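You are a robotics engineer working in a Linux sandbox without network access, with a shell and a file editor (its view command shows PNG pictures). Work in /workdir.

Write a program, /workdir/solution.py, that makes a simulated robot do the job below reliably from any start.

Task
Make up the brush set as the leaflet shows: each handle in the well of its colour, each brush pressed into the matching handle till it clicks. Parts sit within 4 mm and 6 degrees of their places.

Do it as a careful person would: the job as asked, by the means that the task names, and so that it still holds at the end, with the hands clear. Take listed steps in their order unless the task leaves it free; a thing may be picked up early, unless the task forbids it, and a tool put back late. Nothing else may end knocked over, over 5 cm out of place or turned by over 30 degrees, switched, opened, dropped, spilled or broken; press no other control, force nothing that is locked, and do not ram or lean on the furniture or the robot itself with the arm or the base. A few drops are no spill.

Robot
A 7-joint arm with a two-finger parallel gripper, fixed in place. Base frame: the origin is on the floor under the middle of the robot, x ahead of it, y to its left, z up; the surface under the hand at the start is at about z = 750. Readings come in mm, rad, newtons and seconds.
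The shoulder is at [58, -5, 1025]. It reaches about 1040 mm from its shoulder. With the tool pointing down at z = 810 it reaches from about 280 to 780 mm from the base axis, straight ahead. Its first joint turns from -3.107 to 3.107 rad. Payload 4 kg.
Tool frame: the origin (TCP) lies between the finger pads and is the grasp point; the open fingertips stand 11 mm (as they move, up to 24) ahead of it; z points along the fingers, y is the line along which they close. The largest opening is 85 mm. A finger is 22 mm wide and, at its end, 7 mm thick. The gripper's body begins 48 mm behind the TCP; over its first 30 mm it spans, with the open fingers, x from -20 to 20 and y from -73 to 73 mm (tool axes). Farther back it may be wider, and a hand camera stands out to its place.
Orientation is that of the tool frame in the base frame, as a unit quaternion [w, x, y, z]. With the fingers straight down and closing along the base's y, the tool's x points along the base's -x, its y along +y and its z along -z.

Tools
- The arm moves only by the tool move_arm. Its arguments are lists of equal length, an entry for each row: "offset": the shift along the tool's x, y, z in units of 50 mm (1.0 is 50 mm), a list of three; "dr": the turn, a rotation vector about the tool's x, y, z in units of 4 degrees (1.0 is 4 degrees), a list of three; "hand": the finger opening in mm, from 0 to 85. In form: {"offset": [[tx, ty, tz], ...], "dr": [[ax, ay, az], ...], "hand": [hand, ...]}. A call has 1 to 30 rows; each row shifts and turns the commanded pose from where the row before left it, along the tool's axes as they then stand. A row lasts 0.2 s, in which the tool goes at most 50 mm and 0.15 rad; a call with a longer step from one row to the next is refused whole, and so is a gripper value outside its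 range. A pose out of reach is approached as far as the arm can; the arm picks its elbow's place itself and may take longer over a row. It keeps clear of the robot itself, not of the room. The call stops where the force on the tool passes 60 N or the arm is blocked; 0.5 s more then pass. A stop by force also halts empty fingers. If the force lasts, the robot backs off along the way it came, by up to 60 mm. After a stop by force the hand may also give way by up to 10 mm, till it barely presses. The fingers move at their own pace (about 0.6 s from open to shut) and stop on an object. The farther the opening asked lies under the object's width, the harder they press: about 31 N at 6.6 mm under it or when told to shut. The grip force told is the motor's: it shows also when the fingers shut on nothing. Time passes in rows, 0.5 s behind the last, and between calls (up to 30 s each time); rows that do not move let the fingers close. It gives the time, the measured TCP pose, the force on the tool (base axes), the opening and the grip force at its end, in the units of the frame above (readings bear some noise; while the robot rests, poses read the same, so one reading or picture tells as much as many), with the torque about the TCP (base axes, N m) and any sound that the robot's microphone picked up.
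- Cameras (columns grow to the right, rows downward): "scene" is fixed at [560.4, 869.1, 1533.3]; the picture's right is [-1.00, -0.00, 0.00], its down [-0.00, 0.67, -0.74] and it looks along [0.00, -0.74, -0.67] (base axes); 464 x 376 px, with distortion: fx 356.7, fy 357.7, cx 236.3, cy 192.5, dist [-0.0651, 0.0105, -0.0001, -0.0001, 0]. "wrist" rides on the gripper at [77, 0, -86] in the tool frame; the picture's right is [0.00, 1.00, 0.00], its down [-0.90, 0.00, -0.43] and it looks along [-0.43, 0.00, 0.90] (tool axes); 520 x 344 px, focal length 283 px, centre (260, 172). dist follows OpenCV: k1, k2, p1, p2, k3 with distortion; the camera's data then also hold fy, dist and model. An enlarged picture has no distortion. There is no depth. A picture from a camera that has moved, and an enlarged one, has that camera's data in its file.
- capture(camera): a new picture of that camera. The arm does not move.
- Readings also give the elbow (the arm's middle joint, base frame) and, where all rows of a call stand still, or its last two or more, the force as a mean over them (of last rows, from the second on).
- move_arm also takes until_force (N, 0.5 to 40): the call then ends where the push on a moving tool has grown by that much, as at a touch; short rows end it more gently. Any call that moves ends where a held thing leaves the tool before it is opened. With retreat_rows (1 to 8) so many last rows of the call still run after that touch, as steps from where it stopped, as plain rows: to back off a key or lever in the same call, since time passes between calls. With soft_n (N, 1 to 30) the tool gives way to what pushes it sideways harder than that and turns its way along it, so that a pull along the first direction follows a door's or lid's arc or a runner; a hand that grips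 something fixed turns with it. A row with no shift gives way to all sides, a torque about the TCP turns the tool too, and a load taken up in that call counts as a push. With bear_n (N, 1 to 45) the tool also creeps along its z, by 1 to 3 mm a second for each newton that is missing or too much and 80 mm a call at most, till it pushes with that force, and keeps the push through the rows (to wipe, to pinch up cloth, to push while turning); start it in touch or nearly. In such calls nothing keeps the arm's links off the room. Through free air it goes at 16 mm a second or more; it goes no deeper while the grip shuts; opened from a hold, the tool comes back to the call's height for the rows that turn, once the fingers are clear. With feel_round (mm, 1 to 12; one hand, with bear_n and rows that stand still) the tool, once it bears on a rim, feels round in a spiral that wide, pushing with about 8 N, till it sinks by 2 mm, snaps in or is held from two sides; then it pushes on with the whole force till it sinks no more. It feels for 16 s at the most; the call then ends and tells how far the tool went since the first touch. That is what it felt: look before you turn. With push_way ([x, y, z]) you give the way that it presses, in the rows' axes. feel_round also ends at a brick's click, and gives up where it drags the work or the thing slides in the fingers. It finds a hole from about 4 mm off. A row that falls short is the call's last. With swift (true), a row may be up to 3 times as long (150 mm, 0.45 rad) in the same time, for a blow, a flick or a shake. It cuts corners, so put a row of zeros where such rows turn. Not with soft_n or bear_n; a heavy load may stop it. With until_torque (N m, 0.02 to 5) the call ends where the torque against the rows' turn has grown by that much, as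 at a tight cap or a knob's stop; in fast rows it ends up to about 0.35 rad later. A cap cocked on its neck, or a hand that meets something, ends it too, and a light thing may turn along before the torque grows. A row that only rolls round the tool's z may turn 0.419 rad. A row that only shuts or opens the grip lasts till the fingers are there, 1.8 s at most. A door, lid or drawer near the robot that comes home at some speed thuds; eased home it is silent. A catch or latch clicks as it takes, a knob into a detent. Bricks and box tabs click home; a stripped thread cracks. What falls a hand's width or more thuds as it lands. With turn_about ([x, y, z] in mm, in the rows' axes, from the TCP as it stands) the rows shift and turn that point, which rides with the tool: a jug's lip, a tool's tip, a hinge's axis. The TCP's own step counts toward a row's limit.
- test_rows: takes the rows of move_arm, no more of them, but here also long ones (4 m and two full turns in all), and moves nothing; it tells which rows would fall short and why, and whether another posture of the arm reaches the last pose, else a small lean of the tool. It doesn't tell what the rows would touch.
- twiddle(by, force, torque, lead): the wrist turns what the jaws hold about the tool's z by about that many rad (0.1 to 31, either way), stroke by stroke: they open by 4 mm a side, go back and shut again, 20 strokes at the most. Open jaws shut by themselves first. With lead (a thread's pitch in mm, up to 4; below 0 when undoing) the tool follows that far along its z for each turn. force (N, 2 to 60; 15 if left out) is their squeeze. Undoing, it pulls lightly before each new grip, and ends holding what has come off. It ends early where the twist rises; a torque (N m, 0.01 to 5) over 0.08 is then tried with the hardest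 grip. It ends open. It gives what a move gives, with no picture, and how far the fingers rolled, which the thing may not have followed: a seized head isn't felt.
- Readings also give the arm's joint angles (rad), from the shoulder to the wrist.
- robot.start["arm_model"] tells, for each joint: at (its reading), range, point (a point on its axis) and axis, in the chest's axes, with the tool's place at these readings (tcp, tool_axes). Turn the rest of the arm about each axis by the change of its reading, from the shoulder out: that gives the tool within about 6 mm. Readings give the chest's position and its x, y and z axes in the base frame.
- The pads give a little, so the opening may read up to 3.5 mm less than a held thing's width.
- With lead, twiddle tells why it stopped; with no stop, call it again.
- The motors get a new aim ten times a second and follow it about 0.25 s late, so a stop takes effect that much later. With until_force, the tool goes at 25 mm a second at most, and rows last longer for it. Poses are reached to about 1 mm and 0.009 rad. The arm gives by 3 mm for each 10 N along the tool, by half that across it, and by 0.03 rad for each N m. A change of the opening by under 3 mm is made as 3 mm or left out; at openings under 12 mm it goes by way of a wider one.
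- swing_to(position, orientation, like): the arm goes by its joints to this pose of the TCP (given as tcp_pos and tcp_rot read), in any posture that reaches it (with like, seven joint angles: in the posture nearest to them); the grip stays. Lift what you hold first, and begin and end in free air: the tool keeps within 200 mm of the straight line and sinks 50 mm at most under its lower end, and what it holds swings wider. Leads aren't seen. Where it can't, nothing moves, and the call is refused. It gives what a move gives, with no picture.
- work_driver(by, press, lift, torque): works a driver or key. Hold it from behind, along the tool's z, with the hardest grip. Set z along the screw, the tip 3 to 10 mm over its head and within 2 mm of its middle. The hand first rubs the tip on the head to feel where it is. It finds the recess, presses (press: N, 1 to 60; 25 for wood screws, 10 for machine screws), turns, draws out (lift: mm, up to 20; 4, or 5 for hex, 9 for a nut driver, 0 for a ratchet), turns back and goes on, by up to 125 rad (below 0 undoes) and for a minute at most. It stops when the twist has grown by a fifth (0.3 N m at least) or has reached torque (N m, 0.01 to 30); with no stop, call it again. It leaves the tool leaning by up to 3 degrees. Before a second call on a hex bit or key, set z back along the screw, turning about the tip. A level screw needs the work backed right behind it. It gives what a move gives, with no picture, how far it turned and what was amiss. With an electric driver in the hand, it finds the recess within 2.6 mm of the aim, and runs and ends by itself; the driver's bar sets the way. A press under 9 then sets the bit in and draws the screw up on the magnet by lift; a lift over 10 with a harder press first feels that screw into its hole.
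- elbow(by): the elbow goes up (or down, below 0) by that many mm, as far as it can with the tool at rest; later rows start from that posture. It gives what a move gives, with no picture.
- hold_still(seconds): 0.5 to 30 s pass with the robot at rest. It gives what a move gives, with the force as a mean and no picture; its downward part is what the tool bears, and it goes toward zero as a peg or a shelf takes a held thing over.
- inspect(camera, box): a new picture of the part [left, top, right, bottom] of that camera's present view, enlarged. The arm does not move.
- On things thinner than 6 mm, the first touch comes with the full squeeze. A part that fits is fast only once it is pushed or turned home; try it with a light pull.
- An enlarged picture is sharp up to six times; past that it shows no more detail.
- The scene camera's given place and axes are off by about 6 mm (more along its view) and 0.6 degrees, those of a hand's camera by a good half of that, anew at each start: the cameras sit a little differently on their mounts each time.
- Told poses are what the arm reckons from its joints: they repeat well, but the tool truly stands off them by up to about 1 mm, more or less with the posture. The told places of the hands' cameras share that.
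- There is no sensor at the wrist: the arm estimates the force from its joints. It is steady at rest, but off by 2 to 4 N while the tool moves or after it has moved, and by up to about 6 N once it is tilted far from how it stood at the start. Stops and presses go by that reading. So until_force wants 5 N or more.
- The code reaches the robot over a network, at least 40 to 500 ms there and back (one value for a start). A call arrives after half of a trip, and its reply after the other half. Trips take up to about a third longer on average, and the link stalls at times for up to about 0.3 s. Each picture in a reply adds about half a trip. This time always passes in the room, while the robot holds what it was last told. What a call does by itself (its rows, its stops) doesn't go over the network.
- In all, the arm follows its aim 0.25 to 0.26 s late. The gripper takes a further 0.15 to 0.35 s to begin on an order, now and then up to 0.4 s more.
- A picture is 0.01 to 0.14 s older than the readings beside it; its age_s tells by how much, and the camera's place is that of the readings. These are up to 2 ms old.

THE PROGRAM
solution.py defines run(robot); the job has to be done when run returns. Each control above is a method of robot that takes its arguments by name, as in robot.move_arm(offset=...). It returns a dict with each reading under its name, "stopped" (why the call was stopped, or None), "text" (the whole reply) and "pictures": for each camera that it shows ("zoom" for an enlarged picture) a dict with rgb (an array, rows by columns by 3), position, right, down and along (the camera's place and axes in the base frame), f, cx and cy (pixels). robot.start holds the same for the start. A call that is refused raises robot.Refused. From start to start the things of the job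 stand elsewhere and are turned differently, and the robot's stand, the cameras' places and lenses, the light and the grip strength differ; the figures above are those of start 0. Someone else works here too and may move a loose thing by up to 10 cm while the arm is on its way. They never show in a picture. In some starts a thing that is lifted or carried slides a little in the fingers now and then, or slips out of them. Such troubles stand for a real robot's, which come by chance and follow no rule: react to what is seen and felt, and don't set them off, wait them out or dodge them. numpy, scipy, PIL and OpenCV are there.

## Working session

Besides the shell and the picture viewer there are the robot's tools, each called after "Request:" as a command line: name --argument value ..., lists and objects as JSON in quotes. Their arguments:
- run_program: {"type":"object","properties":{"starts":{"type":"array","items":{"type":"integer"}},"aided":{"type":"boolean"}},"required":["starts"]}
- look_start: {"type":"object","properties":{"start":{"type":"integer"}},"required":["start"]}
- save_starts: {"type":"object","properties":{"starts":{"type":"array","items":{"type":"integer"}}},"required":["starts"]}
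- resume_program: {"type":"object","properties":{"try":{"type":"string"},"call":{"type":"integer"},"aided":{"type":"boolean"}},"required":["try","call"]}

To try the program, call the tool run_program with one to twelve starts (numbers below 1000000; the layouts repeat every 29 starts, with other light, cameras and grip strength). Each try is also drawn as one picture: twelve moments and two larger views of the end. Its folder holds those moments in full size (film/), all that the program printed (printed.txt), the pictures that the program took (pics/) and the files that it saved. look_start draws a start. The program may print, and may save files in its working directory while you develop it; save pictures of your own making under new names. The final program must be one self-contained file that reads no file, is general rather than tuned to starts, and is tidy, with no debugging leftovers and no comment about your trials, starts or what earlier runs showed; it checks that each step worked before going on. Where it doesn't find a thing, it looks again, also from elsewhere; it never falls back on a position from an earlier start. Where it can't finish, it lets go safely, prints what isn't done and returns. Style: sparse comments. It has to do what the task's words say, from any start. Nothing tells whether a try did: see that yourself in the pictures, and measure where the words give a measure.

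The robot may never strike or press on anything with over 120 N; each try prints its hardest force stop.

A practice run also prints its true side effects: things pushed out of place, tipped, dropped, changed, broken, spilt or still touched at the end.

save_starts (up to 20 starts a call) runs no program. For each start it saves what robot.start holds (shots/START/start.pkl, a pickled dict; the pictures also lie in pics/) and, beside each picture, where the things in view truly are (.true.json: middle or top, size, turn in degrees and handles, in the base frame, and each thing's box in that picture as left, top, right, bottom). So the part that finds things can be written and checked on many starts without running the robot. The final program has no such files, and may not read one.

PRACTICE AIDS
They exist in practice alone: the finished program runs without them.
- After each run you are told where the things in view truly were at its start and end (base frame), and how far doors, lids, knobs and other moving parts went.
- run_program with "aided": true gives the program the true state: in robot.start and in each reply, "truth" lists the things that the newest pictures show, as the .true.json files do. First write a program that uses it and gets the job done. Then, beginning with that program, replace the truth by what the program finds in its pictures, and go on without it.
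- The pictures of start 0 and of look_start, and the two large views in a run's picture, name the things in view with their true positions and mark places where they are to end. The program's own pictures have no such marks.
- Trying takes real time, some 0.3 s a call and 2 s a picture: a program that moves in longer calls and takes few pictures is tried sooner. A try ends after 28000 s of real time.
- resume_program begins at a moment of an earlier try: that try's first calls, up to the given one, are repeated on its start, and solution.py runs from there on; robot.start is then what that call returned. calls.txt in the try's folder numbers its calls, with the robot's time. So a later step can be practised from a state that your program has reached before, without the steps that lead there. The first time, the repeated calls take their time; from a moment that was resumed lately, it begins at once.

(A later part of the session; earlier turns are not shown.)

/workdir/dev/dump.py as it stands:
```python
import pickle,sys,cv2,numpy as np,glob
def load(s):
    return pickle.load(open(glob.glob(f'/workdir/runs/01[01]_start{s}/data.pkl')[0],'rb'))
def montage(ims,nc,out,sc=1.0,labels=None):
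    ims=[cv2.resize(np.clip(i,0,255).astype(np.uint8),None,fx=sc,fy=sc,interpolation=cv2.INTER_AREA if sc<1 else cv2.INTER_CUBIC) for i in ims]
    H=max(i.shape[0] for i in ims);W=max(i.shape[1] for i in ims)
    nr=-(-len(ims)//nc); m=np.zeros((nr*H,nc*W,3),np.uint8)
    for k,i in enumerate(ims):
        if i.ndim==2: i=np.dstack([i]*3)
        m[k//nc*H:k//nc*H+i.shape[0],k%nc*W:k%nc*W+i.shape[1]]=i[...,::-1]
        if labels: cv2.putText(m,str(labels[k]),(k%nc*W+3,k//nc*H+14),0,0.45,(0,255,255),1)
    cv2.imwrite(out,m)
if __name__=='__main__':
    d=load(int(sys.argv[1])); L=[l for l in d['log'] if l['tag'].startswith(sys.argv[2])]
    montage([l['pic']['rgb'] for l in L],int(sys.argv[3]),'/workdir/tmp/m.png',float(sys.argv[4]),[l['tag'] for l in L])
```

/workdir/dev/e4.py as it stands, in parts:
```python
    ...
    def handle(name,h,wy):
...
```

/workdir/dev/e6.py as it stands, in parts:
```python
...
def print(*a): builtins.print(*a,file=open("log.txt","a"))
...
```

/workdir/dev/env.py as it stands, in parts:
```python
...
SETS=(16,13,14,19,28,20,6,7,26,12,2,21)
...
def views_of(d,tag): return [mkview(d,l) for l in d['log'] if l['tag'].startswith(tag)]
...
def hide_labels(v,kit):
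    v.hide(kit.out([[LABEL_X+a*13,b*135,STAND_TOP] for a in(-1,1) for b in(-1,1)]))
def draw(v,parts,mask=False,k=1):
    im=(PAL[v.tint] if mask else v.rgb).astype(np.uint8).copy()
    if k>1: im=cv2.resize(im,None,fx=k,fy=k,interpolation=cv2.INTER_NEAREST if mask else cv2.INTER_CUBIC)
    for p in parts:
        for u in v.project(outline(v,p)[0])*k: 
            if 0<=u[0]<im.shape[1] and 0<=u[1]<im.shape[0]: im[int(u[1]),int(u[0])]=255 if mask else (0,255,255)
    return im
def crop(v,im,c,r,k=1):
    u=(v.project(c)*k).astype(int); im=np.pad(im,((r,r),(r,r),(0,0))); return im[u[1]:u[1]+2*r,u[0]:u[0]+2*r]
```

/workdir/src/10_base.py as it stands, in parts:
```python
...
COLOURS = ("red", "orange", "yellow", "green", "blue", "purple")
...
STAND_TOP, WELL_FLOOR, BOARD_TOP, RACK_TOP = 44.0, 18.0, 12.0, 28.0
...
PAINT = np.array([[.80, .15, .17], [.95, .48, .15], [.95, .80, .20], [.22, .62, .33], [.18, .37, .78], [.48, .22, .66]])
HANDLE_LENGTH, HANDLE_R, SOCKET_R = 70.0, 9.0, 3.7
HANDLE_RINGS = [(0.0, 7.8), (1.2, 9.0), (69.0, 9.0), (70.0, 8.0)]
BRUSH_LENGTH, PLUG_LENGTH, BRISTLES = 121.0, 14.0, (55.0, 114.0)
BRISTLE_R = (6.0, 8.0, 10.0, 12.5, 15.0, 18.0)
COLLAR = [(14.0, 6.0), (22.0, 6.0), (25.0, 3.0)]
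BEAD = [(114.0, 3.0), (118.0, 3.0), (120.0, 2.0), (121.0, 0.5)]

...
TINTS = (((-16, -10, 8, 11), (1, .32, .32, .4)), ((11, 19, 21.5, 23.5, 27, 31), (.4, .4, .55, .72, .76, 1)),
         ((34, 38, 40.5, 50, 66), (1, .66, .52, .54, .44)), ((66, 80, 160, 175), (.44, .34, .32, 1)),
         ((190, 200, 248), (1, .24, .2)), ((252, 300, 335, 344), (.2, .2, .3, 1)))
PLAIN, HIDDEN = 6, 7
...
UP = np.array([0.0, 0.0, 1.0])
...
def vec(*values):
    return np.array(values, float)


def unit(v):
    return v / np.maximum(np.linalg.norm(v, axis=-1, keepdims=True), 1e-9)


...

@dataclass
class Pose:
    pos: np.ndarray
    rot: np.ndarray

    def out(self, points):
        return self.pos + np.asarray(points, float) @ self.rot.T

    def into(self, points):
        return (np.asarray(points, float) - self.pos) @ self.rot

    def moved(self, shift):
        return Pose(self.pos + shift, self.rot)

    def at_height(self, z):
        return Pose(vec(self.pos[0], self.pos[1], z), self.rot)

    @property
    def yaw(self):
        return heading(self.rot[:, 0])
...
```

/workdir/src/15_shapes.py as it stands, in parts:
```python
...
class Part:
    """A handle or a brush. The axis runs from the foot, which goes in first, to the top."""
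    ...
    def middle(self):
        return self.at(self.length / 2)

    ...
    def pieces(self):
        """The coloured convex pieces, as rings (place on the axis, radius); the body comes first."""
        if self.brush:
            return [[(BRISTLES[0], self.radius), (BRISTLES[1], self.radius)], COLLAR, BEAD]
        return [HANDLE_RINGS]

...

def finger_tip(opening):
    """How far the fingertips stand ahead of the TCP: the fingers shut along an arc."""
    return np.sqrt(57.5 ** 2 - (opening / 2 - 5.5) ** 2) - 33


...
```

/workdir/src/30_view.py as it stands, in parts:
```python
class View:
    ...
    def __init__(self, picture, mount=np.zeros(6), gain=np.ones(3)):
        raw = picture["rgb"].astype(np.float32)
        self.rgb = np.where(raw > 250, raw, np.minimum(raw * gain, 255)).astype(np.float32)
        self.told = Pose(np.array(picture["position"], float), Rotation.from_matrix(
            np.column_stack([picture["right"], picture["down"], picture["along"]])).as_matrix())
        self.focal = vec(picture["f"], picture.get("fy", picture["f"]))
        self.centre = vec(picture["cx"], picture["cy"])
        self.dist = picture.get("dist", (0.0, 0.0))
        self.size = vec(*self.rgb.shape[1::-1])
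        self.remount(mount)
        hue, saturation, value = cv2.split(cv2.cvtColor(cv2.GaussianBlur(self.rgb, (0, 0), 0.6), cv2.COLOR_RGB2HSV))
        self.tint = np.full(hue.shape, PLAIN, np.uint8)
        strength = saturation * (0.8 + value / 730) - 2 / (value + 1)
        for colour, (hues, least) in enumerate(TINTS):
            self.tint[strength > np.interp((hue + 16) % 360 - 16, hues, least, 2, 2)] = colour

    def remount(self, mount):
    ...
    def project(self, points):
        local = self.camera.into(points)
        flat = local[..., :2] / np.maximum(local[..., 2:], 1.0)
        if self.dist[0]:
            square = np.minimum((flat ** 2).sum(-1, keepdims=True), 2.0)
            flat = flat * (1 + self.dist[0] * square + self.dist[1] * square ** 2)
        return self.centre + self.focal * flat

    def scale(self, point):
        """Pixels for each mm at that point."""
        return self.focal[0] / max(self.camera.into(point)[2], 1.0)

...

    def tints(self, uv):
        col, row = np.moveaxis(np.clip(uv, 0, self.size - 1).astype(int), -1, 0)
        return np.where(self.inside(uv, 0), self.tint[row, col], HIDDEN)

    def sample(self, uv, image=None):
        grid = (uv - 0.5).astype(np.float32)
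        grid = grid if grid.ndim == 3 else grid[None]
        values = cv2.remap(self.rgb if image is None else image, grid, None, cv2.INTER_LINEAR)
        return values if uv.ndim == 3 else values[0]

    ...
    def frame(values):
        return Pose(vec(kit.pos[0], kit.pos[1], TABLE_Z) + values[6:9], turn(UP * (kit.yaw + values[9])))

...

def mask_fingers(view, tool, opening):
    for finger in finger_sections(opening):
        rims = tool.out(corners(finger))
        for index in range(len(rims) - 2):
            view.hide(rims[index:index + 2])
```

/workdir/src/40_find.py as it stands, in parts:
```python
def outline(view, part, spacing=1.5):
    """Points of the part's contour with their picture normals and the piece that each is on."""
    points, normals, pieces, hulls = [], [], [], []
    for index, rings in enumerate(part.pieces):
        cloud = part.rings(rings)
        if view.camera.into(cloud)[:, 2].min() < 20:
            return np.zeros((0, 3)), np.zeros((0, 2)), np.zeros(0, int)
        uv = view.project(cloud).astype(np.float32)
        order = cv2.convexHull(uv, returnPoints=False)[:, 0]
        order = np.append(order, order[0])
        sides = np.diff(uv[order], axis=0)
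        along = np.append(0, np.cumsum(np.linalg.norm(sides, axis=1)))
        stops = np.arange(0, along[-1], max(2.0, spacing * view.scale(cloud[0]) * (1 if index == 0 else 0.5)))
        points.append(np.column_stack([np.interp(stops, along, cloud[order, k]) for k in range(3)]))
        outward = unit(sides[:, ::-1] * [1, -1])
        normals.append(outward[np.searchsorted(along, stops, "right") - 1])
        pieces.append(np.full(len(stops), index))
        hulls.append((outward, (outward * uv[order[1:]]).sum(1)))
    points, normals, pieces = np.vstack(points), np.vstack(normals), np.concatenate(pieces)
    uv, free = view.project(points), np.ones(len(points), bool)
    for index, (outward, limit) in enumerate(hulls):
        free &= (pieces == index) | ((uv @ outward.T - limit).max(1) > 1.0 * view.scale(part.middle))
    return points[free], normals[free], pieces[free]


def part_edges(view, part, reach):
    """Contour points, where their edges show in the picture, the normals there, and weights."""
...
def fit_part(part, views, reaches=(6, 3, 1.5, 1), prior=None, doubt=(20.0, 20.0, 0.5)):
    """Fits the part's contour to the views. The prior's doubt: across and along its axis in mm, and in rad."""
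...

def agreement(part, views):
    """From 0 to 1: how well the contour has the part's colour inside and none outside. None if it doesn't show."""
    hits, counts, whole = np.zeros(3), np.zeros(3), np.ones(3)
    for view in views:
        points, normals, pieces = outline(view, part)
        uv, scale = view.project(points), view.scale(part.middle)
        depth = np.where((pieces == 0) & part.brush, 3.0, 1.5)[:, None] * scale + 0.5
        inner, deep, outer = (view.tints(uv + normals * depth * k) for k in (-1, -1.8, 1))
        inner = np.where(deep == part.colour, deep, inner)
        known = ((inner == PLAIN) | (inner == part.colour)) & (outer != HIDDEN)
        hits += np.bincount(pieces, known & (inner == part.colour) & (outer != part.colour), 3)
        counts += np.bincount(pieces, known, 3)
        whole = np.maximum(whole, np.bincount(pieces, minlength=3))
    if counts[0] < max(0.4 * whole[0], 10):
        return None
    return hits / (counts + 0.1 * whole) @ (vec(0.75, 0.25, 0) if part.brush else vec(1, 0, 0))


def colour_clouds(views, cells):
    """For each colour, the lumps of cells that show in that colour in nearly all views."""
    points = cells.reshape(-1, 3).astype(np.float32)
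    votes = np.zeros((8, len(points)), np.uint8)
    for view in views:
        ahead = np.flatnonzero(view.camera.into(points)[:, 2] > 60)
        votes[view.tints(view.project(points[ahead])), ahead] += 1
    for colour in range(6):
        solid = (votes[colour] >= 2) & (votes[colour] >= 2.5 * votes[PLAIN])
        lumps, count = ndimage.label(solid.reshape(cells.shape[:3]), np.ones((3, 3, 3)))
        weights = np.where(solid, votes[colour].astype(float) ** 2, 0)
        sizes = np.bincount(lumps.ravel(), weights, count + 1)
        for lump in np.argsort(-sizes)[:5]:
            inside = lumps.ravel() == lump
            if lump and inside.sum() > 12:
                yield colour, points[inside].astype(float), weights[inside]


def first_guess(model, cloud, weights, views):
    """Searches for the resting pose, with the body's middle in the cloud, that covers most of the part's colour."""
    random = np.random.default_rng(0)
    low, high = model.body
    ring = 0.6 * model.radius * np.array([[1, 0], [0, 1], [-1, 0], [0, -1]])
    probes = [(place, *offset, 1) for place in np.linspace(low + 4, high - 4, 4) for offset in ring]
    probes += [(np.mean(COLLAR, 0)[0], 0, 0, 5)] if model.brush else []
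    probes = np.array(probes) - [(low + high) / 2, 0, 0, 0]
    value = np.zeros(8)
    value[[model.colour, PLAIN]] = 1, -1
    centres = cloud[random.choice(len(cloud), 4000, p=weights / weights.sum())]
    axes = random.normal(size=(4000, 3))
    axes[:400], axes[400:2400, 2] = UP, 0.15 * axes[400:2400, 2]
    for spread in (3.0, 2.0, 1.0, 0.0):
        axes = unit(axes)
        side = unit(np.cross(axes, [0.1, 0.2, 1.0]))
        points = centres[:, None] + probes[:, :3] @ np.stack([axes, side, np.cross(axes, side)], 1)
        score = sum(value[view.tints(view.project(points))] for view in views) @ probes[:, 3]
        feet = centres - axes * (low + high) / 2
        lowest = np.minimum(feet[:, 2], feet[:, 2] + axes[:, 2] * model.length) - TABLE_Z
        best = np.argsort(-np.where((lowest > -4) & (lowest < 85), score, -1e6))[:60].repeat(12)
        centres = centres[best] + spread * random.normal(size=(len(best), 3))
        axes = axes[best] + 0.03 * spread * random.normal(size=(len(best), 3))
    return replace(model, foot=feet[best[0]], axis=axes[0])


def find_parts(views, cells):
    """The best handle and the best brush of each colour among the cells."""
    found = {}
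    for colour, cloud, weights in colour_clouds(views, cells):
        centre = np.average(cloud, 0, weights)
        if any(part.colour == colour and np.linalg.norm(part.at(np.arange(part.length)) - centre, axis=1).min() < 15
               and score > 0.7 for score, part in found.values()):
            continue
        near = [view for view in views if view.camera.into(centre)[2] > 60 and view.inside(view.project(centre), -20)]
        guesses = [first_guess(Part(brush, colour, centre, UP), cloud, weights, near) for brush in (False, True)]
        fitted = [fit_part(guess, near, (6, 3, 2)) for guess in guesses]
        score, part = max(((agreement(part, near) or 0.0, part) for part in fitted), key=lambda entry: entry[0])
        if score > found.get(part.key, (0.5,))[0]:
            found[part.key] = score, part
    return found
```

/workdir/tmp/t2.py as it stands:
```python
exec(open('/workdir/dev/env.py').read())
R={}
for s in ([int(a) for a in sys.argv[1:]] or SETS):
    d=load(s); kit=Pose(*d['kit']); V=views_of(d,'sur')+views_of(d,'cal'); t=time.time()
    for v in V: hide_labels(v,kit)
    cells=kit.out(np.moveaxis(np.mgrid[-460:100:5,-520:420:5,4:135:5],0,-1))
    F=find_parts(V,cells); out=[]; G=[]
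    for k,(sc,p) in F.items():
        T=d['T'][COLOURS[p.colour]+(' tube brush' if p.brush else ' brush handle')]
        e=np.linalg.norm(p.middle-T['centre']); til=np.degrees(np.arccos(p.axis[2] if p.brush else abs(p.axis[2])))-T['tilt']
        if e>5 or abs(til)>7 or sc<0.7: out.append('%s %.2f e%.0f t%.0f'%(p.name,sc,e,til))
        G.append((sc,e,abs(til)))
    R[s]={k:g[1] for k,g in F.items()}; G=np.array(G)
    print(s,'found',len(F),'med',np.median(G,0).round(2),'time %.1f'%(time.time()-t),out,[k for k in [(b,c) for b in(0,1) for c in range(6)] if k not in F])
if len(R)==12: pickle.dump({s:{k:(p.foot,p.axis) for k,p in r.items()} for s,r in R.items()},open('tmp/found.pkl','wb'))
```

View /workdir/tmp/m.png

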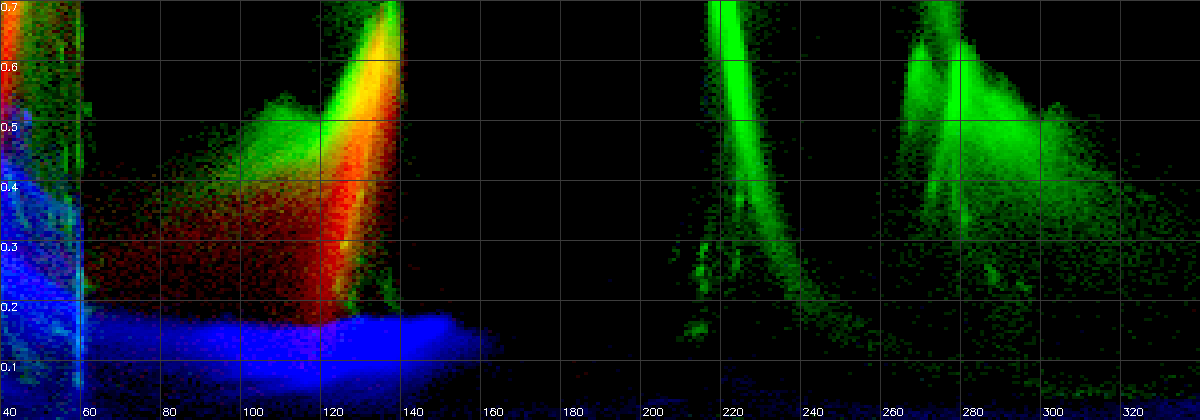

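View /workdir/tmp/m2.png

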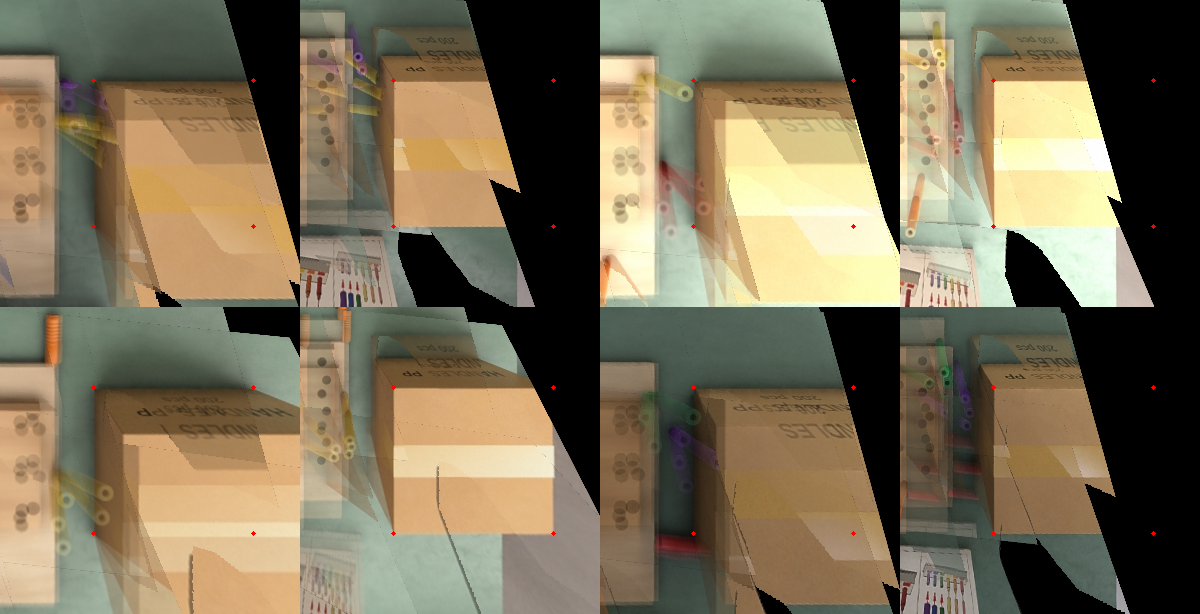

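```bash
cd /workdir && python3 - <<'E'
p='/workdir/src/10_base.py'; s=open(p).read()
s=s.replace("((66, 80, 160, 175), (.44, .34, .32, 1))","((66, 80, 150, 165), (.36, .26, .25, 1))")
s=s.replace("(1, .24, .2)), ((252, 300, 335, 344), (.2, .2, .3, 1)))","(1, .2, .17)), ((252, 300, 335, 344), (.17, .17, .25, 1)))")
s=s.replace("HANDLE_LENGTH, HANDLE_R, SOCKET_R","""BOARD = (-270, -330, -50), (80, 330, BOARD_TOP)
RACKS = ((-220, -305, 0), (-40, -195, RACK_TOP)), ((-220, 195, 0), (-40, 305, RACK_TOP))
STAND = (-40, -150, 0), (40, 150, STAND_TOP)
CARTON_SIZE = (220.0, 240.0, 110.0)
HANDLE_LENGTH, HANDLE_R, SOCKET_R""")
open(p,'w').write(s)
p='/workdir/src/15_shapes.py'; s=open(p).read()
s=s.replace('''def finger_tip''','''@dataclass
class Box:
    frame: Pose
    low: tuple
    high: tuple

    def outline(self, margin=0.0):
        (x0, y0, _), (x1, y1, top) = np.subtract(self.low, margin), np.add(self.high, [margin, margin, 0])
        return self.frame.out([[x0, y0, top], [x1, y0, top], [x1, y1, top], [x0, y1, top]])

    def hides(self, eye, points):
        """Whether the box stands between the eye and each point."""
        start = self.frame.into(eye)
        ways = self.frame.into(points) - start + 1e-6
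        low, high = (np.add(self.low, 1.5) - start) / ways, (np.subtract(self.high, 1.5) - start) / ways
        return np.minimum(low, high).max(-1) < np.minimum(np.maximum(low, high).min(-1), 1)


def finger_tip''',1)
open(p,'w').write(s)
p='/workdir/src/30_view.py'; s=open(p).read()
s=s.replace('''        self.tint = np.full(hue.shape, PLAIN, np.uint8)
''','''        self.tint = np.full(hue.shape, PLAIN, np.uint8)
        self.boxes = []
''')
s=s.replace('''            self.tint[strength > np.interp((hue + 16) % 360 - 16, hues, least, 2, 2)] = colour
''','''            mask = (strength > np.interp((hue + 16) % 360 - 16, hues, least, 2, 2)).astype(np.uint8)
            self.tint[(cv2.morphologyEx(mask, cv2.MORPH_CLOSE, np.ones((3, 3))) > 0) & (self.tint == PLAIN)] = colour
''')
s=s.replace('''    def tints(self''','''    def sees(self, points):
        free = self.camera.into(points)[..., 2] > 20
        for box in self.boxes:
            free &= ~box.hides(self.camera.pos, points)
        return free

    def tints(self''')
s=s.replace('''def mask_fingers''','''def find_carton(views, kit, cell=2.0):
    """The carton beside the board, by the four edges of its top; None if none shows."""
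    plane = np.moveaxis(np.mgrid[-600:200:cell, -800:800:cell, CARTON_SIZE[2]:CARTON_SIZE[2] + 1], 0, -1)[:, :, 0]
    rises, count = np.zeros((2, *plane.shape[:2])), 1.0
    for view in views:
        uv = view.project(kit.out(plane))
        seen = ndimage.binary_erosion((view.tints(uv) != HIDDEN) & view.sees(kit.out(plane)), iterations=2)
        rises += seen * np.clip(np.gradient(np.log(view.sample(uv)[..., 0] + 10)), -0.12, 0.12)
        count = count + seen
    rows, cols = (int(size / cell) for size in CARTON_SIZE[:2])
    ends, sides = np.cumsum(rises[0] / count, 1), np.cumsum(rises[1] / count, 0)
    ends, sides = ends[:, cols:] - ends[:, :-cols], sides[rows:] - sides[:-rows]
    edges = np.stack([ends[:-rows], -ends[rows:], sides[:, :-cols], -sides[:, cols:]])
    score = np.sort(edges, 0)[1:3].sum(0) + 0.3 * edges.max(0)
    corner = plane[np.unravel_index(score.argmax(), score.shape)] * [1, 1, 0]
    return Box(kit, corner, corner + CARTON_SIZE) if score.max() > 5 else None, score.max()


def mask_fingers''')
open(p,'w').write(s)
p='/workdir/src/40_find.py'; s=open(p).read()
s=s.replace("uv, free = view.project(points), np.ones(len(points), bool)","uv, free = view.project(points), view.sees(points)")
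s=s.replace('''        ahead = np.flatnonzero(view.camera.into(points)[:, 2] > 60)
        votes[view.tints(view.project(points[ahead])), ahead] += 1
''','''        tints = view.tints(view.project(points))
        shown = np.flatnonzero(tints != HIDDEN)
        shown = shown[view.sees(points[shown])]
        votes[tints[shown], shown] += 1
''')
s=s.replace("best = np.argsort(-np.where((lowest > -4) & (lowest < 85), score, -1e6))[:60].repeat(12)","""resting = (lowest > -4) & (lowest < 85) & (axes[:, 2] > -0.6)
        best = np.argsort(-np.where(resting, score, -1e6))[:60].repeat(12)""")
s=s.replace("found.get(part.key, (0.5,))","found.get(part.key, (0.45,))")
open(p,'w').write(s)
E
cat > tmp/t4.py <<'E'
exec(open('/workdir/dev/env.py').read())
for s in SETS:
    d=load(s); kit=Pose(*d['kit']); V=views_of(d,'sur'); t=time.time()
    b,sc=find_carton(V,kit); print(s,b and b.low,round(sc,1),round(time.time()-t,1))
E
python3 tmp/t4.py
```

```text
16 [-230.  390.    0.] 9.3 0.6
13 [-230.  388.    0.] 13.9 0.5
14 [-230.  390.    0.] 12.2 0.6
19 [-230.  390.    0.] 11.3 0.5
28 [-230.  390.    0.] 11.9 0.5
20 [-230.  390.    0.] 8.7 0.6
6 [-230.  390.    0.] 16.2 0.5
7 [-230.  390.    0.] 11.3 0.5
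26 [-230.  390.    0.] 14.7 0.5
12 [-230.  390.    0.] 11.5 0.5
2 [-230.  390.    0.] 11.5 0.6
21 [-228.  390.    0.] 11.2 0.5
```

```bash
cd /workdir && sed -i 's/ if score.max() > 5 else None, score.max()/ if score.max() > 4 else None/' src/30_view.py && cat >> dev/env.py <<'E'
def scene_boxes(kit): return [Box(kit,*b) for b in (BOARD,*RACKS,STAND,((-230,390,0),(-10,630,110)))]
def prep(d,tag):
    kit=Pose(*d['kit']); V=views_of(d,tag)
    for v in V: hide_labels(v,kit); v.boxes=scene_boxes(kit)
    return V
def found(s): return {k:Part(k[0],k[1],*v) for k,v in pickle.load(open('/workdir/tmp/found.pkl','rb'))[s].items()}
def tname(p): return COLOURS[p.colour]+(' tube brush' if p.brush else ' brush handle')
E
sed -i "s/V=views_of(d,'sur')+views_of(d,'cal'); t=time.time()/V=prep(d,'sur')+prep(d,'cal'); t=time.time()/" tmp/t2.py; python3 tmp/t2.py
cat > tmp/t5.py <<'E'
exec(open('/workdir/dev/env.py').read())
from collections import defaultdict
RES=defaultdict(list); E=defaultdict(list); ims=[]
for s in SETS:
    d=load(s); kit=Pose(*d['kit'])
    for k,p in found(s).items():
        V=prep(d,'zoom '+tname(p))
        if len(V)<2: continue
        q=fit_part(p,V,(5,2.5,1.5,1,1)); T=d['T'][tname(p)]
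        if q.axis[2]<-0.5: q=replace(q,foot=q.at(70),axis=-q.axis)
        E[p.brush].append((*(q.middle-T['centre']),np.degrees(np.arccos(q.axis[2]))-T['tilt'],agreement(q,V) or 0,s,p.colour))
        for v in V:
            P,uv,n,w=part_edges(v,q,1.0); r=((uv-v.project(P))*n).sum(1)/v.scale(q.middle); sp=(P-q.foot)@q.axis
            ax=unit(v.project(q.at(60))-v.project(q.at(50))); c=n@ax
            for a,b,cc in zip(sp,r,c):
                where='side' if abs(cc)<.3 else 'up' if cc>.85 else 'down' if cc<-.85 else None
                if where: RES[(p.brush,p.colour if p.brush and 50<a<114.5 and where=='side' else -1,where,int(a//5*5) if not(p.brush and 50<a<114.5) else 80)].append(b)
        if len(ims)<20 and (s+k[1])%5==0: ims.append(crop(V[0],draw(V[0],[q]),q.middle,160))
for k in sorted(RES):
    if len(RES[k])>30: print(k,len(RES[k]),np.percentile(RES[k],[25,50,75]).round(2))
for b in E:
    e=np.array(E[b]); print(b,len(e),'mean',e[:,:5].mean(0).round(2),'std',e[:,:5].std(0).round(2)); print(e[(abs(e[:,:3]).max(1)>2)|(abs(e[:,3])>3)|(e[:,4]<.7)].round(1))
montage(ims,5,'tmp/m.png')
E
python3 tmp/t5.py
```

```text
16 found 12 med [0.95 1.41 0.87] time 5.0 ['orange handle 0.93 e12 t1'] []
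13 found 12 med [0.94 0.9  0.6 ] time 5.0 [] []
14 found 12 med [0.95 1.29 1.  ] time 5.9 [] []
19 found 12 med [0.94 1.7  1.87] time 5.0 [] []
28 found 12 med [0.95 1.67 0.77] time 4.9 [] []
20 found 12 med [0.96 1.87 0.78] time 5.2 ['red handle 0.94 e2 t-11'] []
6 found 12 med [0.94 2.15 1.63] time 5.1 [] []
7 found 12 med [0.95 1.88 1.09] time 4.9 [] []
26 found 12 med [0.92 1.56 1.58] time 4.8 ['orange handle 0.78 e17 t5'] []
12 found 12 med [0.95 1.8  1.27] time 5.0 [] []
2 found 12 med [0.95 1.38 0.79] time 6.0 ['orange handle 0.83 e6 t1'] []
21 found 12 med [0.96 1.66 1.02] time 5.4 [] []
(False, -1, 'down', -5) 55 [-0.21 -0.07  0.09]
(False, -1, 'down', 0) 614 [-0.44 -0.27 -0.12]
(False, -1, 'side', 0) 503 [-0.7  -0.38 -0.08]
(False, -1, 'side', 5) 450 [-0.51 -0.17  0.04]
(False, -1, 'side', 10) 475 [-0.42 -0.13  0.05]
(False, -1, 'side', 15) 478 [-0.31 -0.07  0.07]
(False, -1, 'side', 20) 492 [-0.27 -0.06  0.06]
(False, -1, 'side', 25) 484 [-0.19 -0.05  0.05]
(False, -1, 'side', 30) 491 [-0.29 -0.14 -0.01]
(False, -1, 'side', 35) 487 [-0.25 -0.13 -0.01]
(False, -1, 'side', 40) 479 [-0.25 -0.11  0.01]
(False, -1, 'side', 45) 476 [-0.24 -0.11  0.03]
(False, -1, 'side', 50) 482 [-0.27 -0.09  0.04]
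(False, -1, 'side', 55) 456 [-0.31 -0.1   0.05]
(False, -1, 'side', 60) 455 [-0.33 -0.13  0.05]
(False, -1, 'side', 65) 565 [-0.25 -0.03  0.11]
(False, -1, 'up', 65) 572 [-0.26 -0.14 -0.03]
(False, -1, 'up', 70) 228 [-0.29 -0.14  0.01]
(True, -1, 'down', 10) 933 [0.   0.15 0.27]
(True, -1, 'down', 80) 225 [-1.37 -1.2  -0.88]
(True, -1, 'side', 10) 359 [-0.25 -0.08  0.08]
(True, -1, 'side', 15) 856 [-0.19 -0.    0.15]
(True, -1, 'side', 20) 584 [0.   0.13 0.26]
(True, -1, 'side', 115) 43 [-0.67 -0.41 -0.23]
(True, -1, 'up', 20) 728 [-0.11  0.19  0.41]
(True, -1, 'up', 25) 130 [-0.34  0.16  0.45]
(True, -1, 'up', 80) 379 [-1.36 -1.05 -0.73]
(True, -1, 'up', 120) 151 [-0.04  0.08  0.19]
(True, 0, 'side', 80) 1188 [-0.56 -0.4  -0.24]
(True, 1, 'side', 80) 1127 [-0.56 -0.4  -0.24]
(True, 2, 'side', 80) 1158 [-0.4  -0.24 -0.08]
(True, 3, 'side', 80) 884 [-0.4  -0.08  0.08]
(True, 4, 'side', 80) 1480 [-0.56 -0.24  0.08]
(True, 5, 'side', 80) 1285 [-0.56 -0.24  0.08]
False 49 mean [ 0.06 -0.13 -0.98  0.79  0.9 ] std [0.7  0.53 3.08 0.83 0.06]
[[  0.1   0.5 -11.1   0.1   0.8  16.    1. ]
 [  0.2  -0.3  -3.2   2.4   0.9  13.    1. ]
 [  1.6   0.8  -2.3  -0.1   0.9  19.    4. ]
 [ -0.9  -0.2  -0.3  -2.9   0.7  28.    1. ]
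 [  0.3  -0.3 -18.5   0.5   0.8  26.    1. ]
 [  0.1   0.2  -2.1   0.8   0.8  12.    1. ]
 [  0.1  -0.1  -2.9   0.2   0.8   2.    1. ]]
True 56 mean [ 0.01 -0.22 -0.09  0.62  0.93] std [0.74 0.72 1.01 1.06 0.03]
[[ 0.8 -0.1 -2.9  3.7  0.9 19.   5. ]
 [-2.6 -1.5 -2.3  3.7  0.9  6.   4. ]
 [-0.5  1.1  2.3 -2.4  0.9 26.   4. ]
 [ 0.6 -1.8 -2.2  4.7  0.9 12.   5. ]]
```

View /workdir/tmp/m.png

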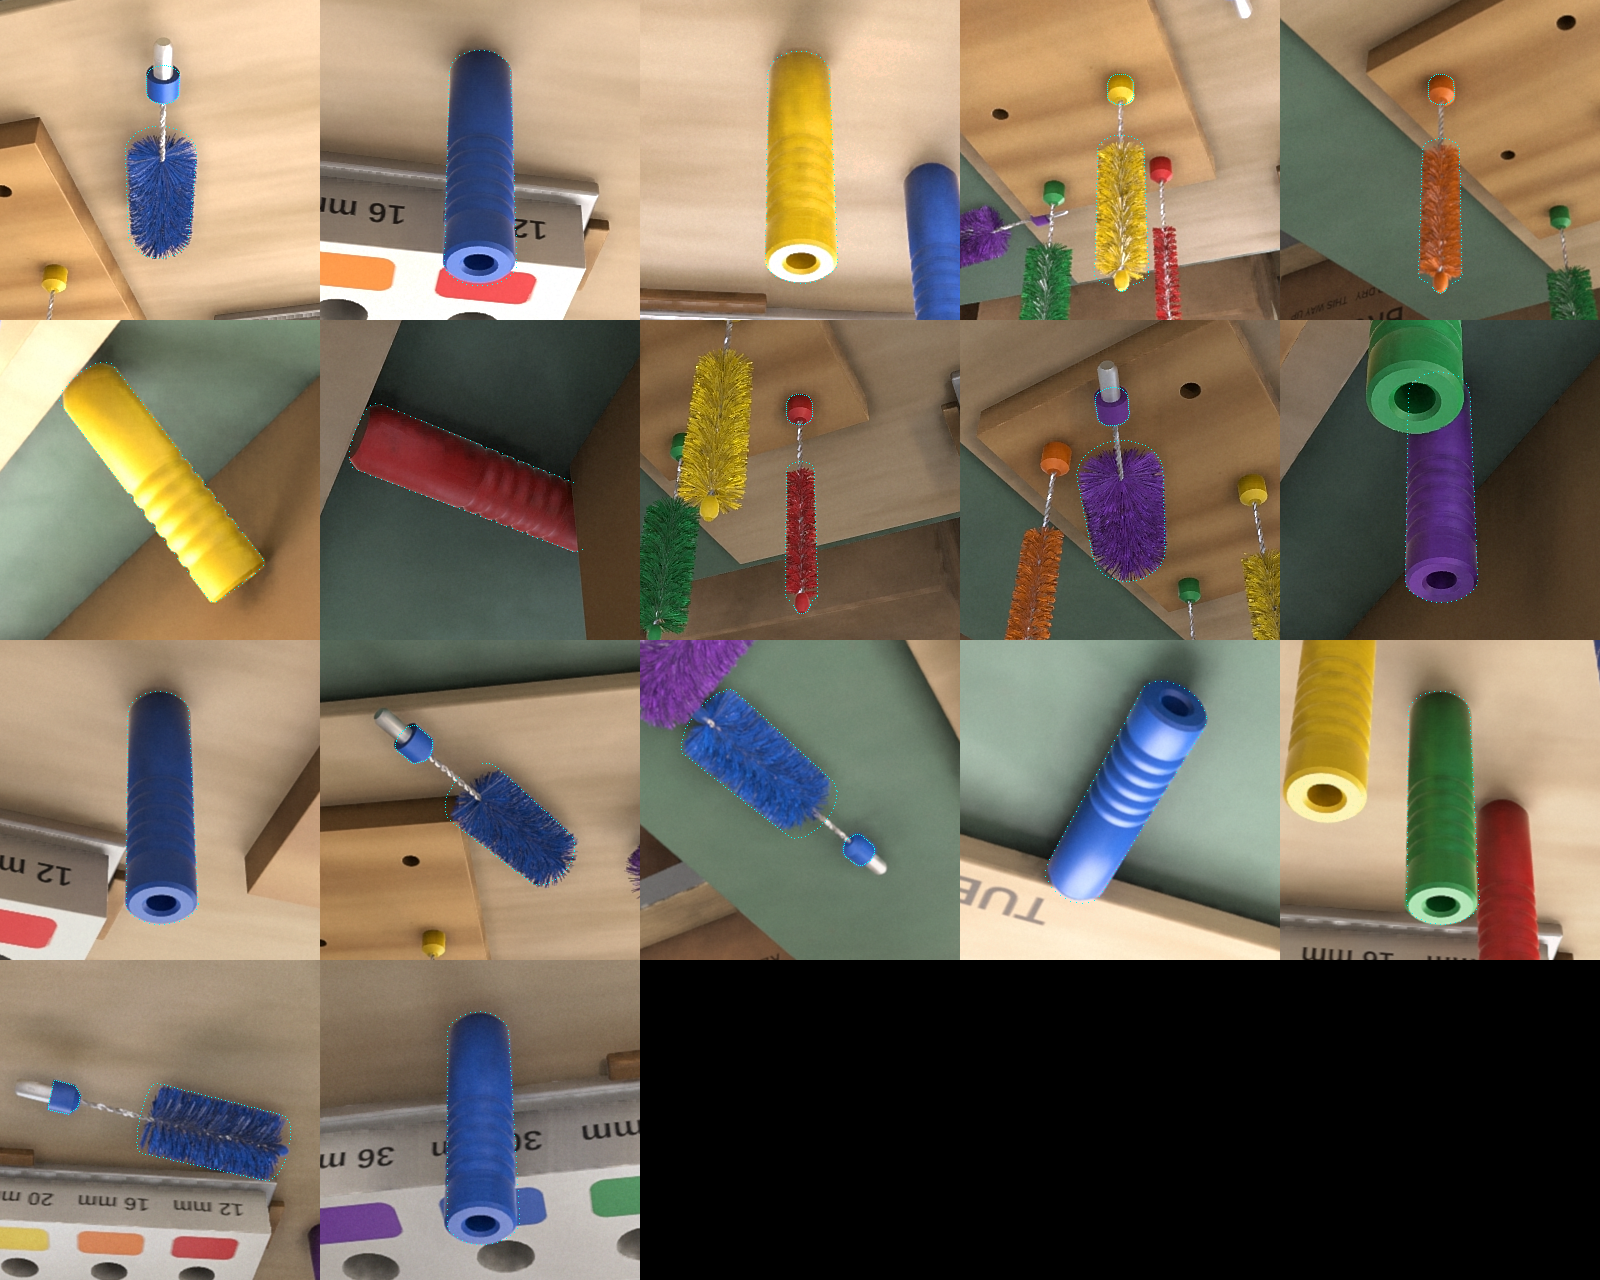

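```bash
cd /workdir && python3 - <<'E'
p='/workdir/src/10_base.py'; s=open(p).read()
s=s.replace("HANDLE_RINGS = [(0.0, 7.8), (1.2, 9.0), (69.0, 9.0), (70.0, 8.0)]","HANDLE_RINGS = [(0.0, 7.3), (2.0, 8.7), (20.0, 9.0), (69.0, 9.0), (70.0, 8.0)]")
s=s.replace("(55.0, 114.0)","(57.0, 114.0)")
s=s.replace("COLLAR = [(14.0, 6.0), (22.0, 6.0), (25.0, 3.0)]","COLLAR = [(14.0, 6.0), (22.5, 6.0), (25.0, 3.5)]")
s=s.replace("BEAD = [(114.0, 3.0), (118.0, 3.0), (120.0, 2.0), (121.0, 0.5)]","BEAD = [(114.0, 2.7), (118.0, 2.7), (120.0, 1.9), (121.0, 0.5)]")
open(p,'w').write(s)
p='/workdir/src/15_shapes.py'; s=open(p).read()
s=s.replace('''            return [[(BRISTLES[0], self.radius), (BRISTLES[1], self.radius)], COLLAR, BEAD]
''','''            low, high, radius = *BRISTLES, self.radius - 0.3
            return [[(low, 0.6 * radius), (low + 2, radius), (high - 2, radius), (high, 0.6 * radius)], COLLAR, BEAD]
''')
s=s.replace('''    def hides(self''','''    def top_at(self, points):
        local = self.frame.into(points)[..., :2]
        inside = ((local > self.low[:2]) & (local < self.high[:2])).all(-1)
        return np.where(inside, self.frame.pos[2] + self.high[2], self.frame.pos[2])

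    def hides(self''')
open(p,'w').write(s)
p='/workdir/src/40_find.py'; s=open(p).read()
s=s.replace('''def agreement''','''def fit_resting(part, views, reaches):
    """As fit_part, but a handle that stands does so upright and on what is under it."""
    part = fit_part(part, views, reaches)
    if part.brush or abs(part.axis[2]) < 0.96:
        return part
    floor = max(box.top_at(part.middle) for box in views[0].boxes)
    lift = floor + HANDLE_LENGTH / 2 - part.middle[2]
    if abs(lift) > 20:
        return part
    axis = UP * np.sign(part.axis[2])
    upright = replace(part, foot=part.middle + lift * UP - axis * HANDLE_LENGTH / 2, axis=axis)
    return fit_part(upright, views, reaches, doubt=(20.0, 0.1, 0.003))


def agreement''',1)
s=s.replace("fitted = [fit_part(guess, near, (6, 3, 2))","fitted = [fit_resting(guess, near, (6, 3, 2))")
open(p,'w').write(s)
E
sed -i 's/q=fit_part(p,V,(5,2.5,1.5,1,1))/q=fit_resting(p,V,(5,2.5,1.5,1,1))/; s/if len(RES\[k\])>30/if len(RES[k])>30 and (k[0] or k[3] not in range(25,65))/' tmp/t5.py; python3 tmp/t2.py; python3 tmp/t5.py
```

```text
16 found 12 med [0.96 0.87 0.32] time 5.6 [] []
13 found 12 med [0.96 1.52 0.14] time 5.5 [] []
14 found 12 med [0.96 0.97 0.19] time 6.1 [] []
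19 found 12 med [0.95 1.37 0.48] time 5.1 [] []
28 found 12 med [0.96 1.2  0.37] time 5.1 [] []
20 found 12 med [0.96 1.55 0.23] time 5.4 ['red handle 0.94 e2 t-10'] []
6 found 12 med [0.96 1.85 0.56] time 5.4 [] []
7 found 12 med [0.97 1.15 0.34] time 5.2 [] []
26 found 12 med [0.94 0.84 0.2 ] time 5.3 ['orange handle 0.64 e0 t0'] []
12 found 12 med [0.95 1.07 0.37] time 5.2 [] []
2 found 12 med [0.96 0.53 0.21] time 6.5 ['orange handle 0.84 e59 t0'] []
21 found 12 med [0.97 1.08 0.36] time 5.5 [] []
(False, -1, 'down', -5) 208 [-0.38 -0.19 -0.04]
(False, -1, 'down', 0) 486 [-0.32 -0.17 -0.05]
(False, -1, 'side', 0) 395 [-0.53 -0.24  0.06]
(False, -1, 'side', 5) 437 [-0.28 -0.1   0.07]
(False, -1, 'side', 10) 431 [-0.19 -0.09  0.01]
(False, -1, 'side', 15) 451 [-0.18 -0.1  -0.  ]
(False, -1, 'side', 20) 522 [-0.18 -0.1  -0.01]
(False, -1, 'side', 65) 583 [-0.12 -0.02  0.07]
(False, -1, 'up', 65) 481 [-0.23 -0.09  0.05]
(False, -1, 'up', 70) 277 [-0.19 -0.04  0.08]
(True, -1, 'down', 10) 932 [-0.06  0.07  0.2 ]
(True, -1, 'down', 80) 1124 [-0.56 -0.08  0.24]
(True, -1, 'side', 10) 357 [-0.26 -0.1   0.07]
(True, -1, 'side', 15) 853 [-0.19 -0.02  0.14]
(True, -1, 'side', 20) 689 [0.01 0.13 0.23]
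(True, -1, 'side', 115) 152 [-0.26 -0.12  0.  ]
(True, -1, 'up', 20) 700 [-0.2   0.08  0.29]
(True, -1, 'up', 25) 184 [-0.21  0.18  0.42]
(True, -1, 'up', 80) 823 [-0.89 -0.56 -0.08]
(True, -1, 'up', 120) 207 [-0.03  0.07  0.2 ]
(True, 0, 'side', 80) 1113 [-0.24 -0.08  0.08]
(True, 1, 'side', 80) 1044 [-0.4  -0.24 -0.08]
(True, 2, 'side', 80) 1066 [-0.08  0.08  0.24]
(True, 3, 'side', 80) 833 [-0.08  0.08  0.24]
(True, 4, 'side', 80) 1390 [-0.24 -0.08  0.24]
(True, 5, 'side', 80) 1198 [-0.24  0.08  0.24]
False 49 mean [-0.08 -1.32 -0.37  0.11  0.88] std [0.85 8.51 0.56 0.3  0.14]
[[  1.3   0.6  -2.2   0.7   0.9  19.    4. ]
 [ -3.8 -60.2  -0.    0.    0.    2.    1. ]]
True 56 mean [-0.02 -0.07  0.11  0.31  0.94] std [0.62 0.61 0.72 0.48 0.02]
[]
```

```bash
cd /workdir && python3 - <<'E'
p='/workdir/src/30_view.py'; s=open(p).read()
s=s.replace('''            self.tint[(cv2.morphologyEx(mask, cv2.MORPH_CLOSE, np.ones((3, 3))) > 0) & (self.tint == PLAIN)] = colour
''','''            mask = cv2.morphologyEx(mask, cv2.MORPH_CLOSE, np.ones((3, 3))) * (self.tint == PLAIN)
            self.tint[cv2.morphologyEx(mask, cv2.MORPH_OPEN, np.ones((3, 3))) > 0] = colour
''')
open(p,'w').write(s)
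p='/workdir/src/40_find.py'; s=open(p).read()
s=s.replace("counts += np.bincount(pieces, known, 3)","counts += np.bincount(pieces, np.where(known, 1, 0.15 * (inner < PLAIN)), 3)")
open(p,'w').write(s)
E
python3 tmp/t2.py; python3 tmp/t5.py | tail -4
cat > tmp/t6.py <<'E'
exec(open('/workdir/dev/env.py').read())
ims=[]
for s in SETS:
    d=load(s)
    for k,p in found(s).items():
        V=prep(d,'zoom '+tname(p))
        if len(V)<2 or p.brush or (abs(p.axis[2])>.9 and (s+k[1])%9): continue
        q=fit_resting(p,V,(5,2.5,1.5,1,1))
        for v in V:
            side=unit(np.cross(q.axis,v.camera.pos-q.middle)); front=np.cross(side,q.axis)
            ss=np.arange(0,70,.25); an=np.radians(np.arange(-70,71,4))
            P=q.at(ss)[None]+8.7*(np.cos(an)[:,None,None]*front+np.sin(an)[:,None,None]*side)
            ims.append(v.sample(v.project(P)))
montage(ims,4,'tmp/m.png',1.4)
E
python3 tmp/t6.py
```

```text
16 found 12 med [0.96 0.86 0.34] time 5.7 [] []
13 found 12 med [0.95 1.53 0.13] time 5.7 [] []
14 found 12 med [0.95 1.   0.19] time 5.7 [] []
19 found 12 med [0.95 1.44 0.43] time 4.8 [] []
28 found 12 med [0.95 1.18 0.31] time 4.8 [] []
20 found 12 med [0.96 1.54 0.24] time 5.6 ['red handle 0.93 e2 t-11'] []
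6 found 12 med [0.95 1.88 0.57] time 5.2 [] []
7 found 12 med [0.96 1.2  0.38] time 5.1 [] []
26 found 12 med [0.92 0.85 0.23] time 5.0 ['orange handle 0.62 e0 t0'] []
12 found 12 med [0.95 1.03 0.41] time 5.0 ['blue brush 0.65 e39 t39'] []
2 found 12 med [0.95 0.48 0.22] time 5.7 [] []
21 found 12 med [0.96 1.11 0.31] time 5.4 [] []
True 56 mean [-0.81  0.66  1.24 -0.46  0.92] std [5.86 5.6  8.57 5.88 0.1 ]
[[  0.6   0.3  -2.1   2.3   0.9  19.    5. ]
 [ -2.1  -0.8  -1.    1.9   0.9   6.    4. ]
 [-44.   42.   64.5 -43.9   0.2  12.    4. ]]
```

View /workdir/tmp/m.png

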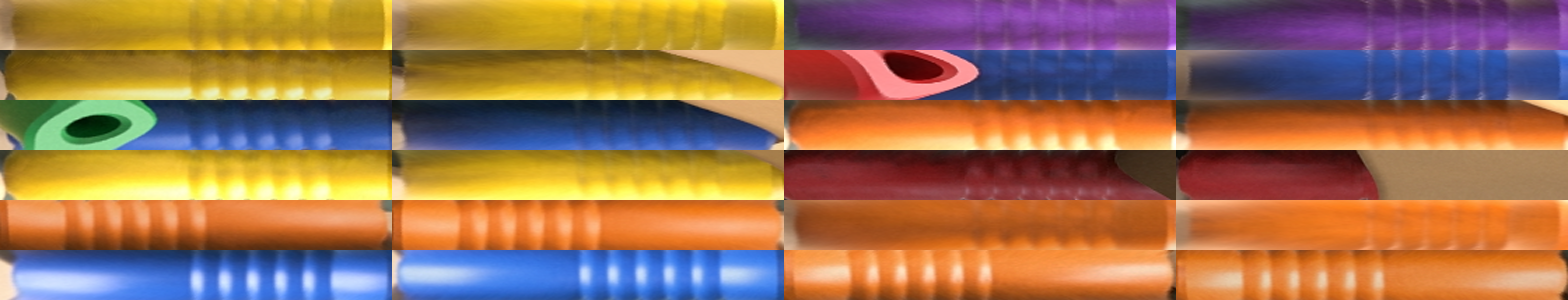

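```bash
cd /workdir && python3 - <<'E'
p='/workdir/src/40_find.py'; s=open(p).read()
s=s.replace("def first_guess(model, cloud, weights, views):","def first_guess(model, cloud, weights, views, scatter):")
s=s.replace('''    centres = cloud[random.choice(len(cloud), 4000, p=weights / weights.sum())]
    axes = random.normal(size=(4000, 3))
    axes[:400], axes[400:2400, 2] = UP, 0.15 * axes[400:2400, 2]
''','''    centres = cloud[random.choice(len(cloud), 3000, p=weights / weights.sum())]
    axes = 0.1 * UP + scatter * random.normal(size=(3000, 3))
''')
s=s.replace('''        guesses = [first_guess(Part(brush, colour, centre, UP), cloud, weights, near) for brush in (False, True)]
''','''        guesses = [first_guess(Part(brush, colour, centre, UP), cloud, weights, near, scatter)
                   for brush in (False, True) for scatter in (0.003, vec(2, 2, 0.2), 1.0)]
''')
s=s.replace('''def colour_clouds''','''def right_way_round(handle, views):
    """The grooves are on the socket's half; without a clear sight of them, the upper end is the socket."""
    places, angles = np.arange(13, 57, 0.25), np.radians(np.arange(-60, 61, 10))[:, None, None]
    ripple = np.zeros(2)
    for view in views:
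        side = unit(np.cross(handle.axis, view.camera.pos - handle.middle))
        skin = handle.at(places) + HANDLE_R * (np.cos(angles) * np.cross(side, handle.axis) + np.sin(angles) * side)
        uv = view.project(skin)
        if np.linalg.norm(uv[6, -1] - uv[6, 0]) > 60:
            shade = np.log(view.sample(uv).sum(-1) + 30)
            change = np.clip(np.diff(shade, axis=1), -0.03, 0.03) * (view.tints(uv) == handle.colour)[:, 1:]
            wave = change * np.exp(2j * np.pi * places[1:] / GROOVE_PITCH)
            ripple += [abs(half.sum(1)).mean() for half in (wave[:, :80], wave[:, -80:])]
    turned = ripple[0] > ripple[1] if ripple.max() > 2 * ripple.min() + 0.02 else handle.axis[2] < -0.2
    return replace(handle, foot=handle.at(HANDLE_LENGTH), axis=-handle.axis) if turned else handle, ripple


def colour_clouds''')
open(p,'w').write(s)
p='/workdir/src/10_base.py'; s=open(p).read()
s=s.replace("HANDLE_LENGTH, HANDLE_R, SOCKET_R = 70.0, 9.0, 3.7","HANDLE_LENGTH, HANDLE_R, GROOVE_PITCH = 70.0, 9.0, 5.0")
open(p,'w').write(s)
E
python3 tmp/t2.py; python3 tmp/t5.py | tail -4
cat > tmp/t6.py <<'E'
exec(open('/workdir/dev/env.py').read())
o=[]
for s in SETS:
    d=load(s)
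    for k,p in found(s).items():
        V=prep(d,'zoom '+tname(p))
        if len(V)<2 or p.brush: continue
        q=fit_resting(p,V,(5,2.5,1.5,1,1)); r,rip=right_way_round(q,V); o.append('%d:%.1f %.2f/%.2f'%(s,r.axis[2],*sorted(rip)))
print(' | '.join(o))
E
python3 tmp/t6.py
```

```text
16 found 12 med [0.96 0.87 0.29] time 10.4 [] []
13 found 12 med [0.95 1.52 0.14] time 9.9 [] []
14 found 12 med [0.95 1.01 0.19] time 10.4 [] []
19 found 12 med [0.95 1.43 0.44] time 8.6 [] []
28 found 12 med [0.95 1.17 0.35] time 8.5 [] []
20 found 12 med [0.96 1.56 0.23] time 10.6 ['red handle 0.94 e2 t-9'] []
6 found 12 med [0.95 1.88 0.55] time 9.4 [] []
7 found 12 med [0.96 1.2  0.41] time 8.8 [] []
26 found 12 med [0.93 1.11 0.37] time 8.6 ['orange handle 0.82 e39 t6'] []
12 found 12 med [0.95 0.99 0.39] time 8.0 [] []
2 found 12 med [0.95 0.48 0.2 ] time 10.9 [] []
21 found 12 med [0.96 1.1  0.34] time 10.5 [] []
 [  0.3  -0.2 -30.4   0.4   0.7  26.    1. ]]
True 56 mean [-0.02 -0.07  0.1   0.32  0.94] std [0.63 0.61 0.73 0.51 0.02]
[[ 0.6  0.3 -2.   2.3  0.9 19.   5. ]
 [-2.1 -0.8 -1.   2.   0.9  6.   4. ]]
16:1.0 0.20/0.78 | 16:1.0 0.10/0.64 | 16:1.0 0.10/0.78 | 16:1.0 0.13/0.88 | 16:1.0 0.12/0.79 | 13:1.0 0.20/0.79 | 13:1.0 0.14/0.61 | 13:1.0 0.16/0.79 | 13:1.0 0.23/0.79 | 14:0.7 0.19/0.81 | 14:1.0 0.17/0.84 | 14:1.0 0.08/0.75 | 14:1.0 0.16/0.76 | 19:1.0 0.19/1.01 | 19:1.0 0.12/0.69 | 19:1.0 0.21/0.81 | 19:0.6 0.18/1.20 | 28:1.0 0.11/0.84 | 28:0.7 0.10/0.65 | 28:0.7 0.09/0.91 | 20:-0.1 0.30/0.49 | 20:1.0 0.15/0.75 | 20:1.0 0.19/0.67 | 20:1.0 0.18/0.69 | 20:1.0 0.25/0.74 | 6:1.0 0.15/0.79 | 6:-0.0 0.09/1.67 | 6:1.0 0.15/0.94 | 6:1.0 0.17/0.79 | 6:1.0 0.16/0.88 | 26:1.0 0.04/0.11 | 26:1.0 0.10/0.56 | 26:-0.0 0.17/2.37 | 26:1.0 0.18/0.76 | 12:1.0 0.10/0.73 | 12:1.0 0.09/0.74 |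 12:1.0 0.10/0.82 | 2:1.0 0.11/0.95 | 2:1.0 0.13/0.87 | 2:1.0 0.11/0.80 | 2:1.0 0.13/1.00 | 2:1.0 0.12/0.85 | 2:1.0 0.15/0.93 | 21:1.0 0.26/0.85 | 21:-0.0 0.13/1.39 | 21:1.0 0.15/0.71 | 21:1.0 0.21/0.87 | 21:1.0 0.19/0.87 | 21:1.0 0.22/0.74
```

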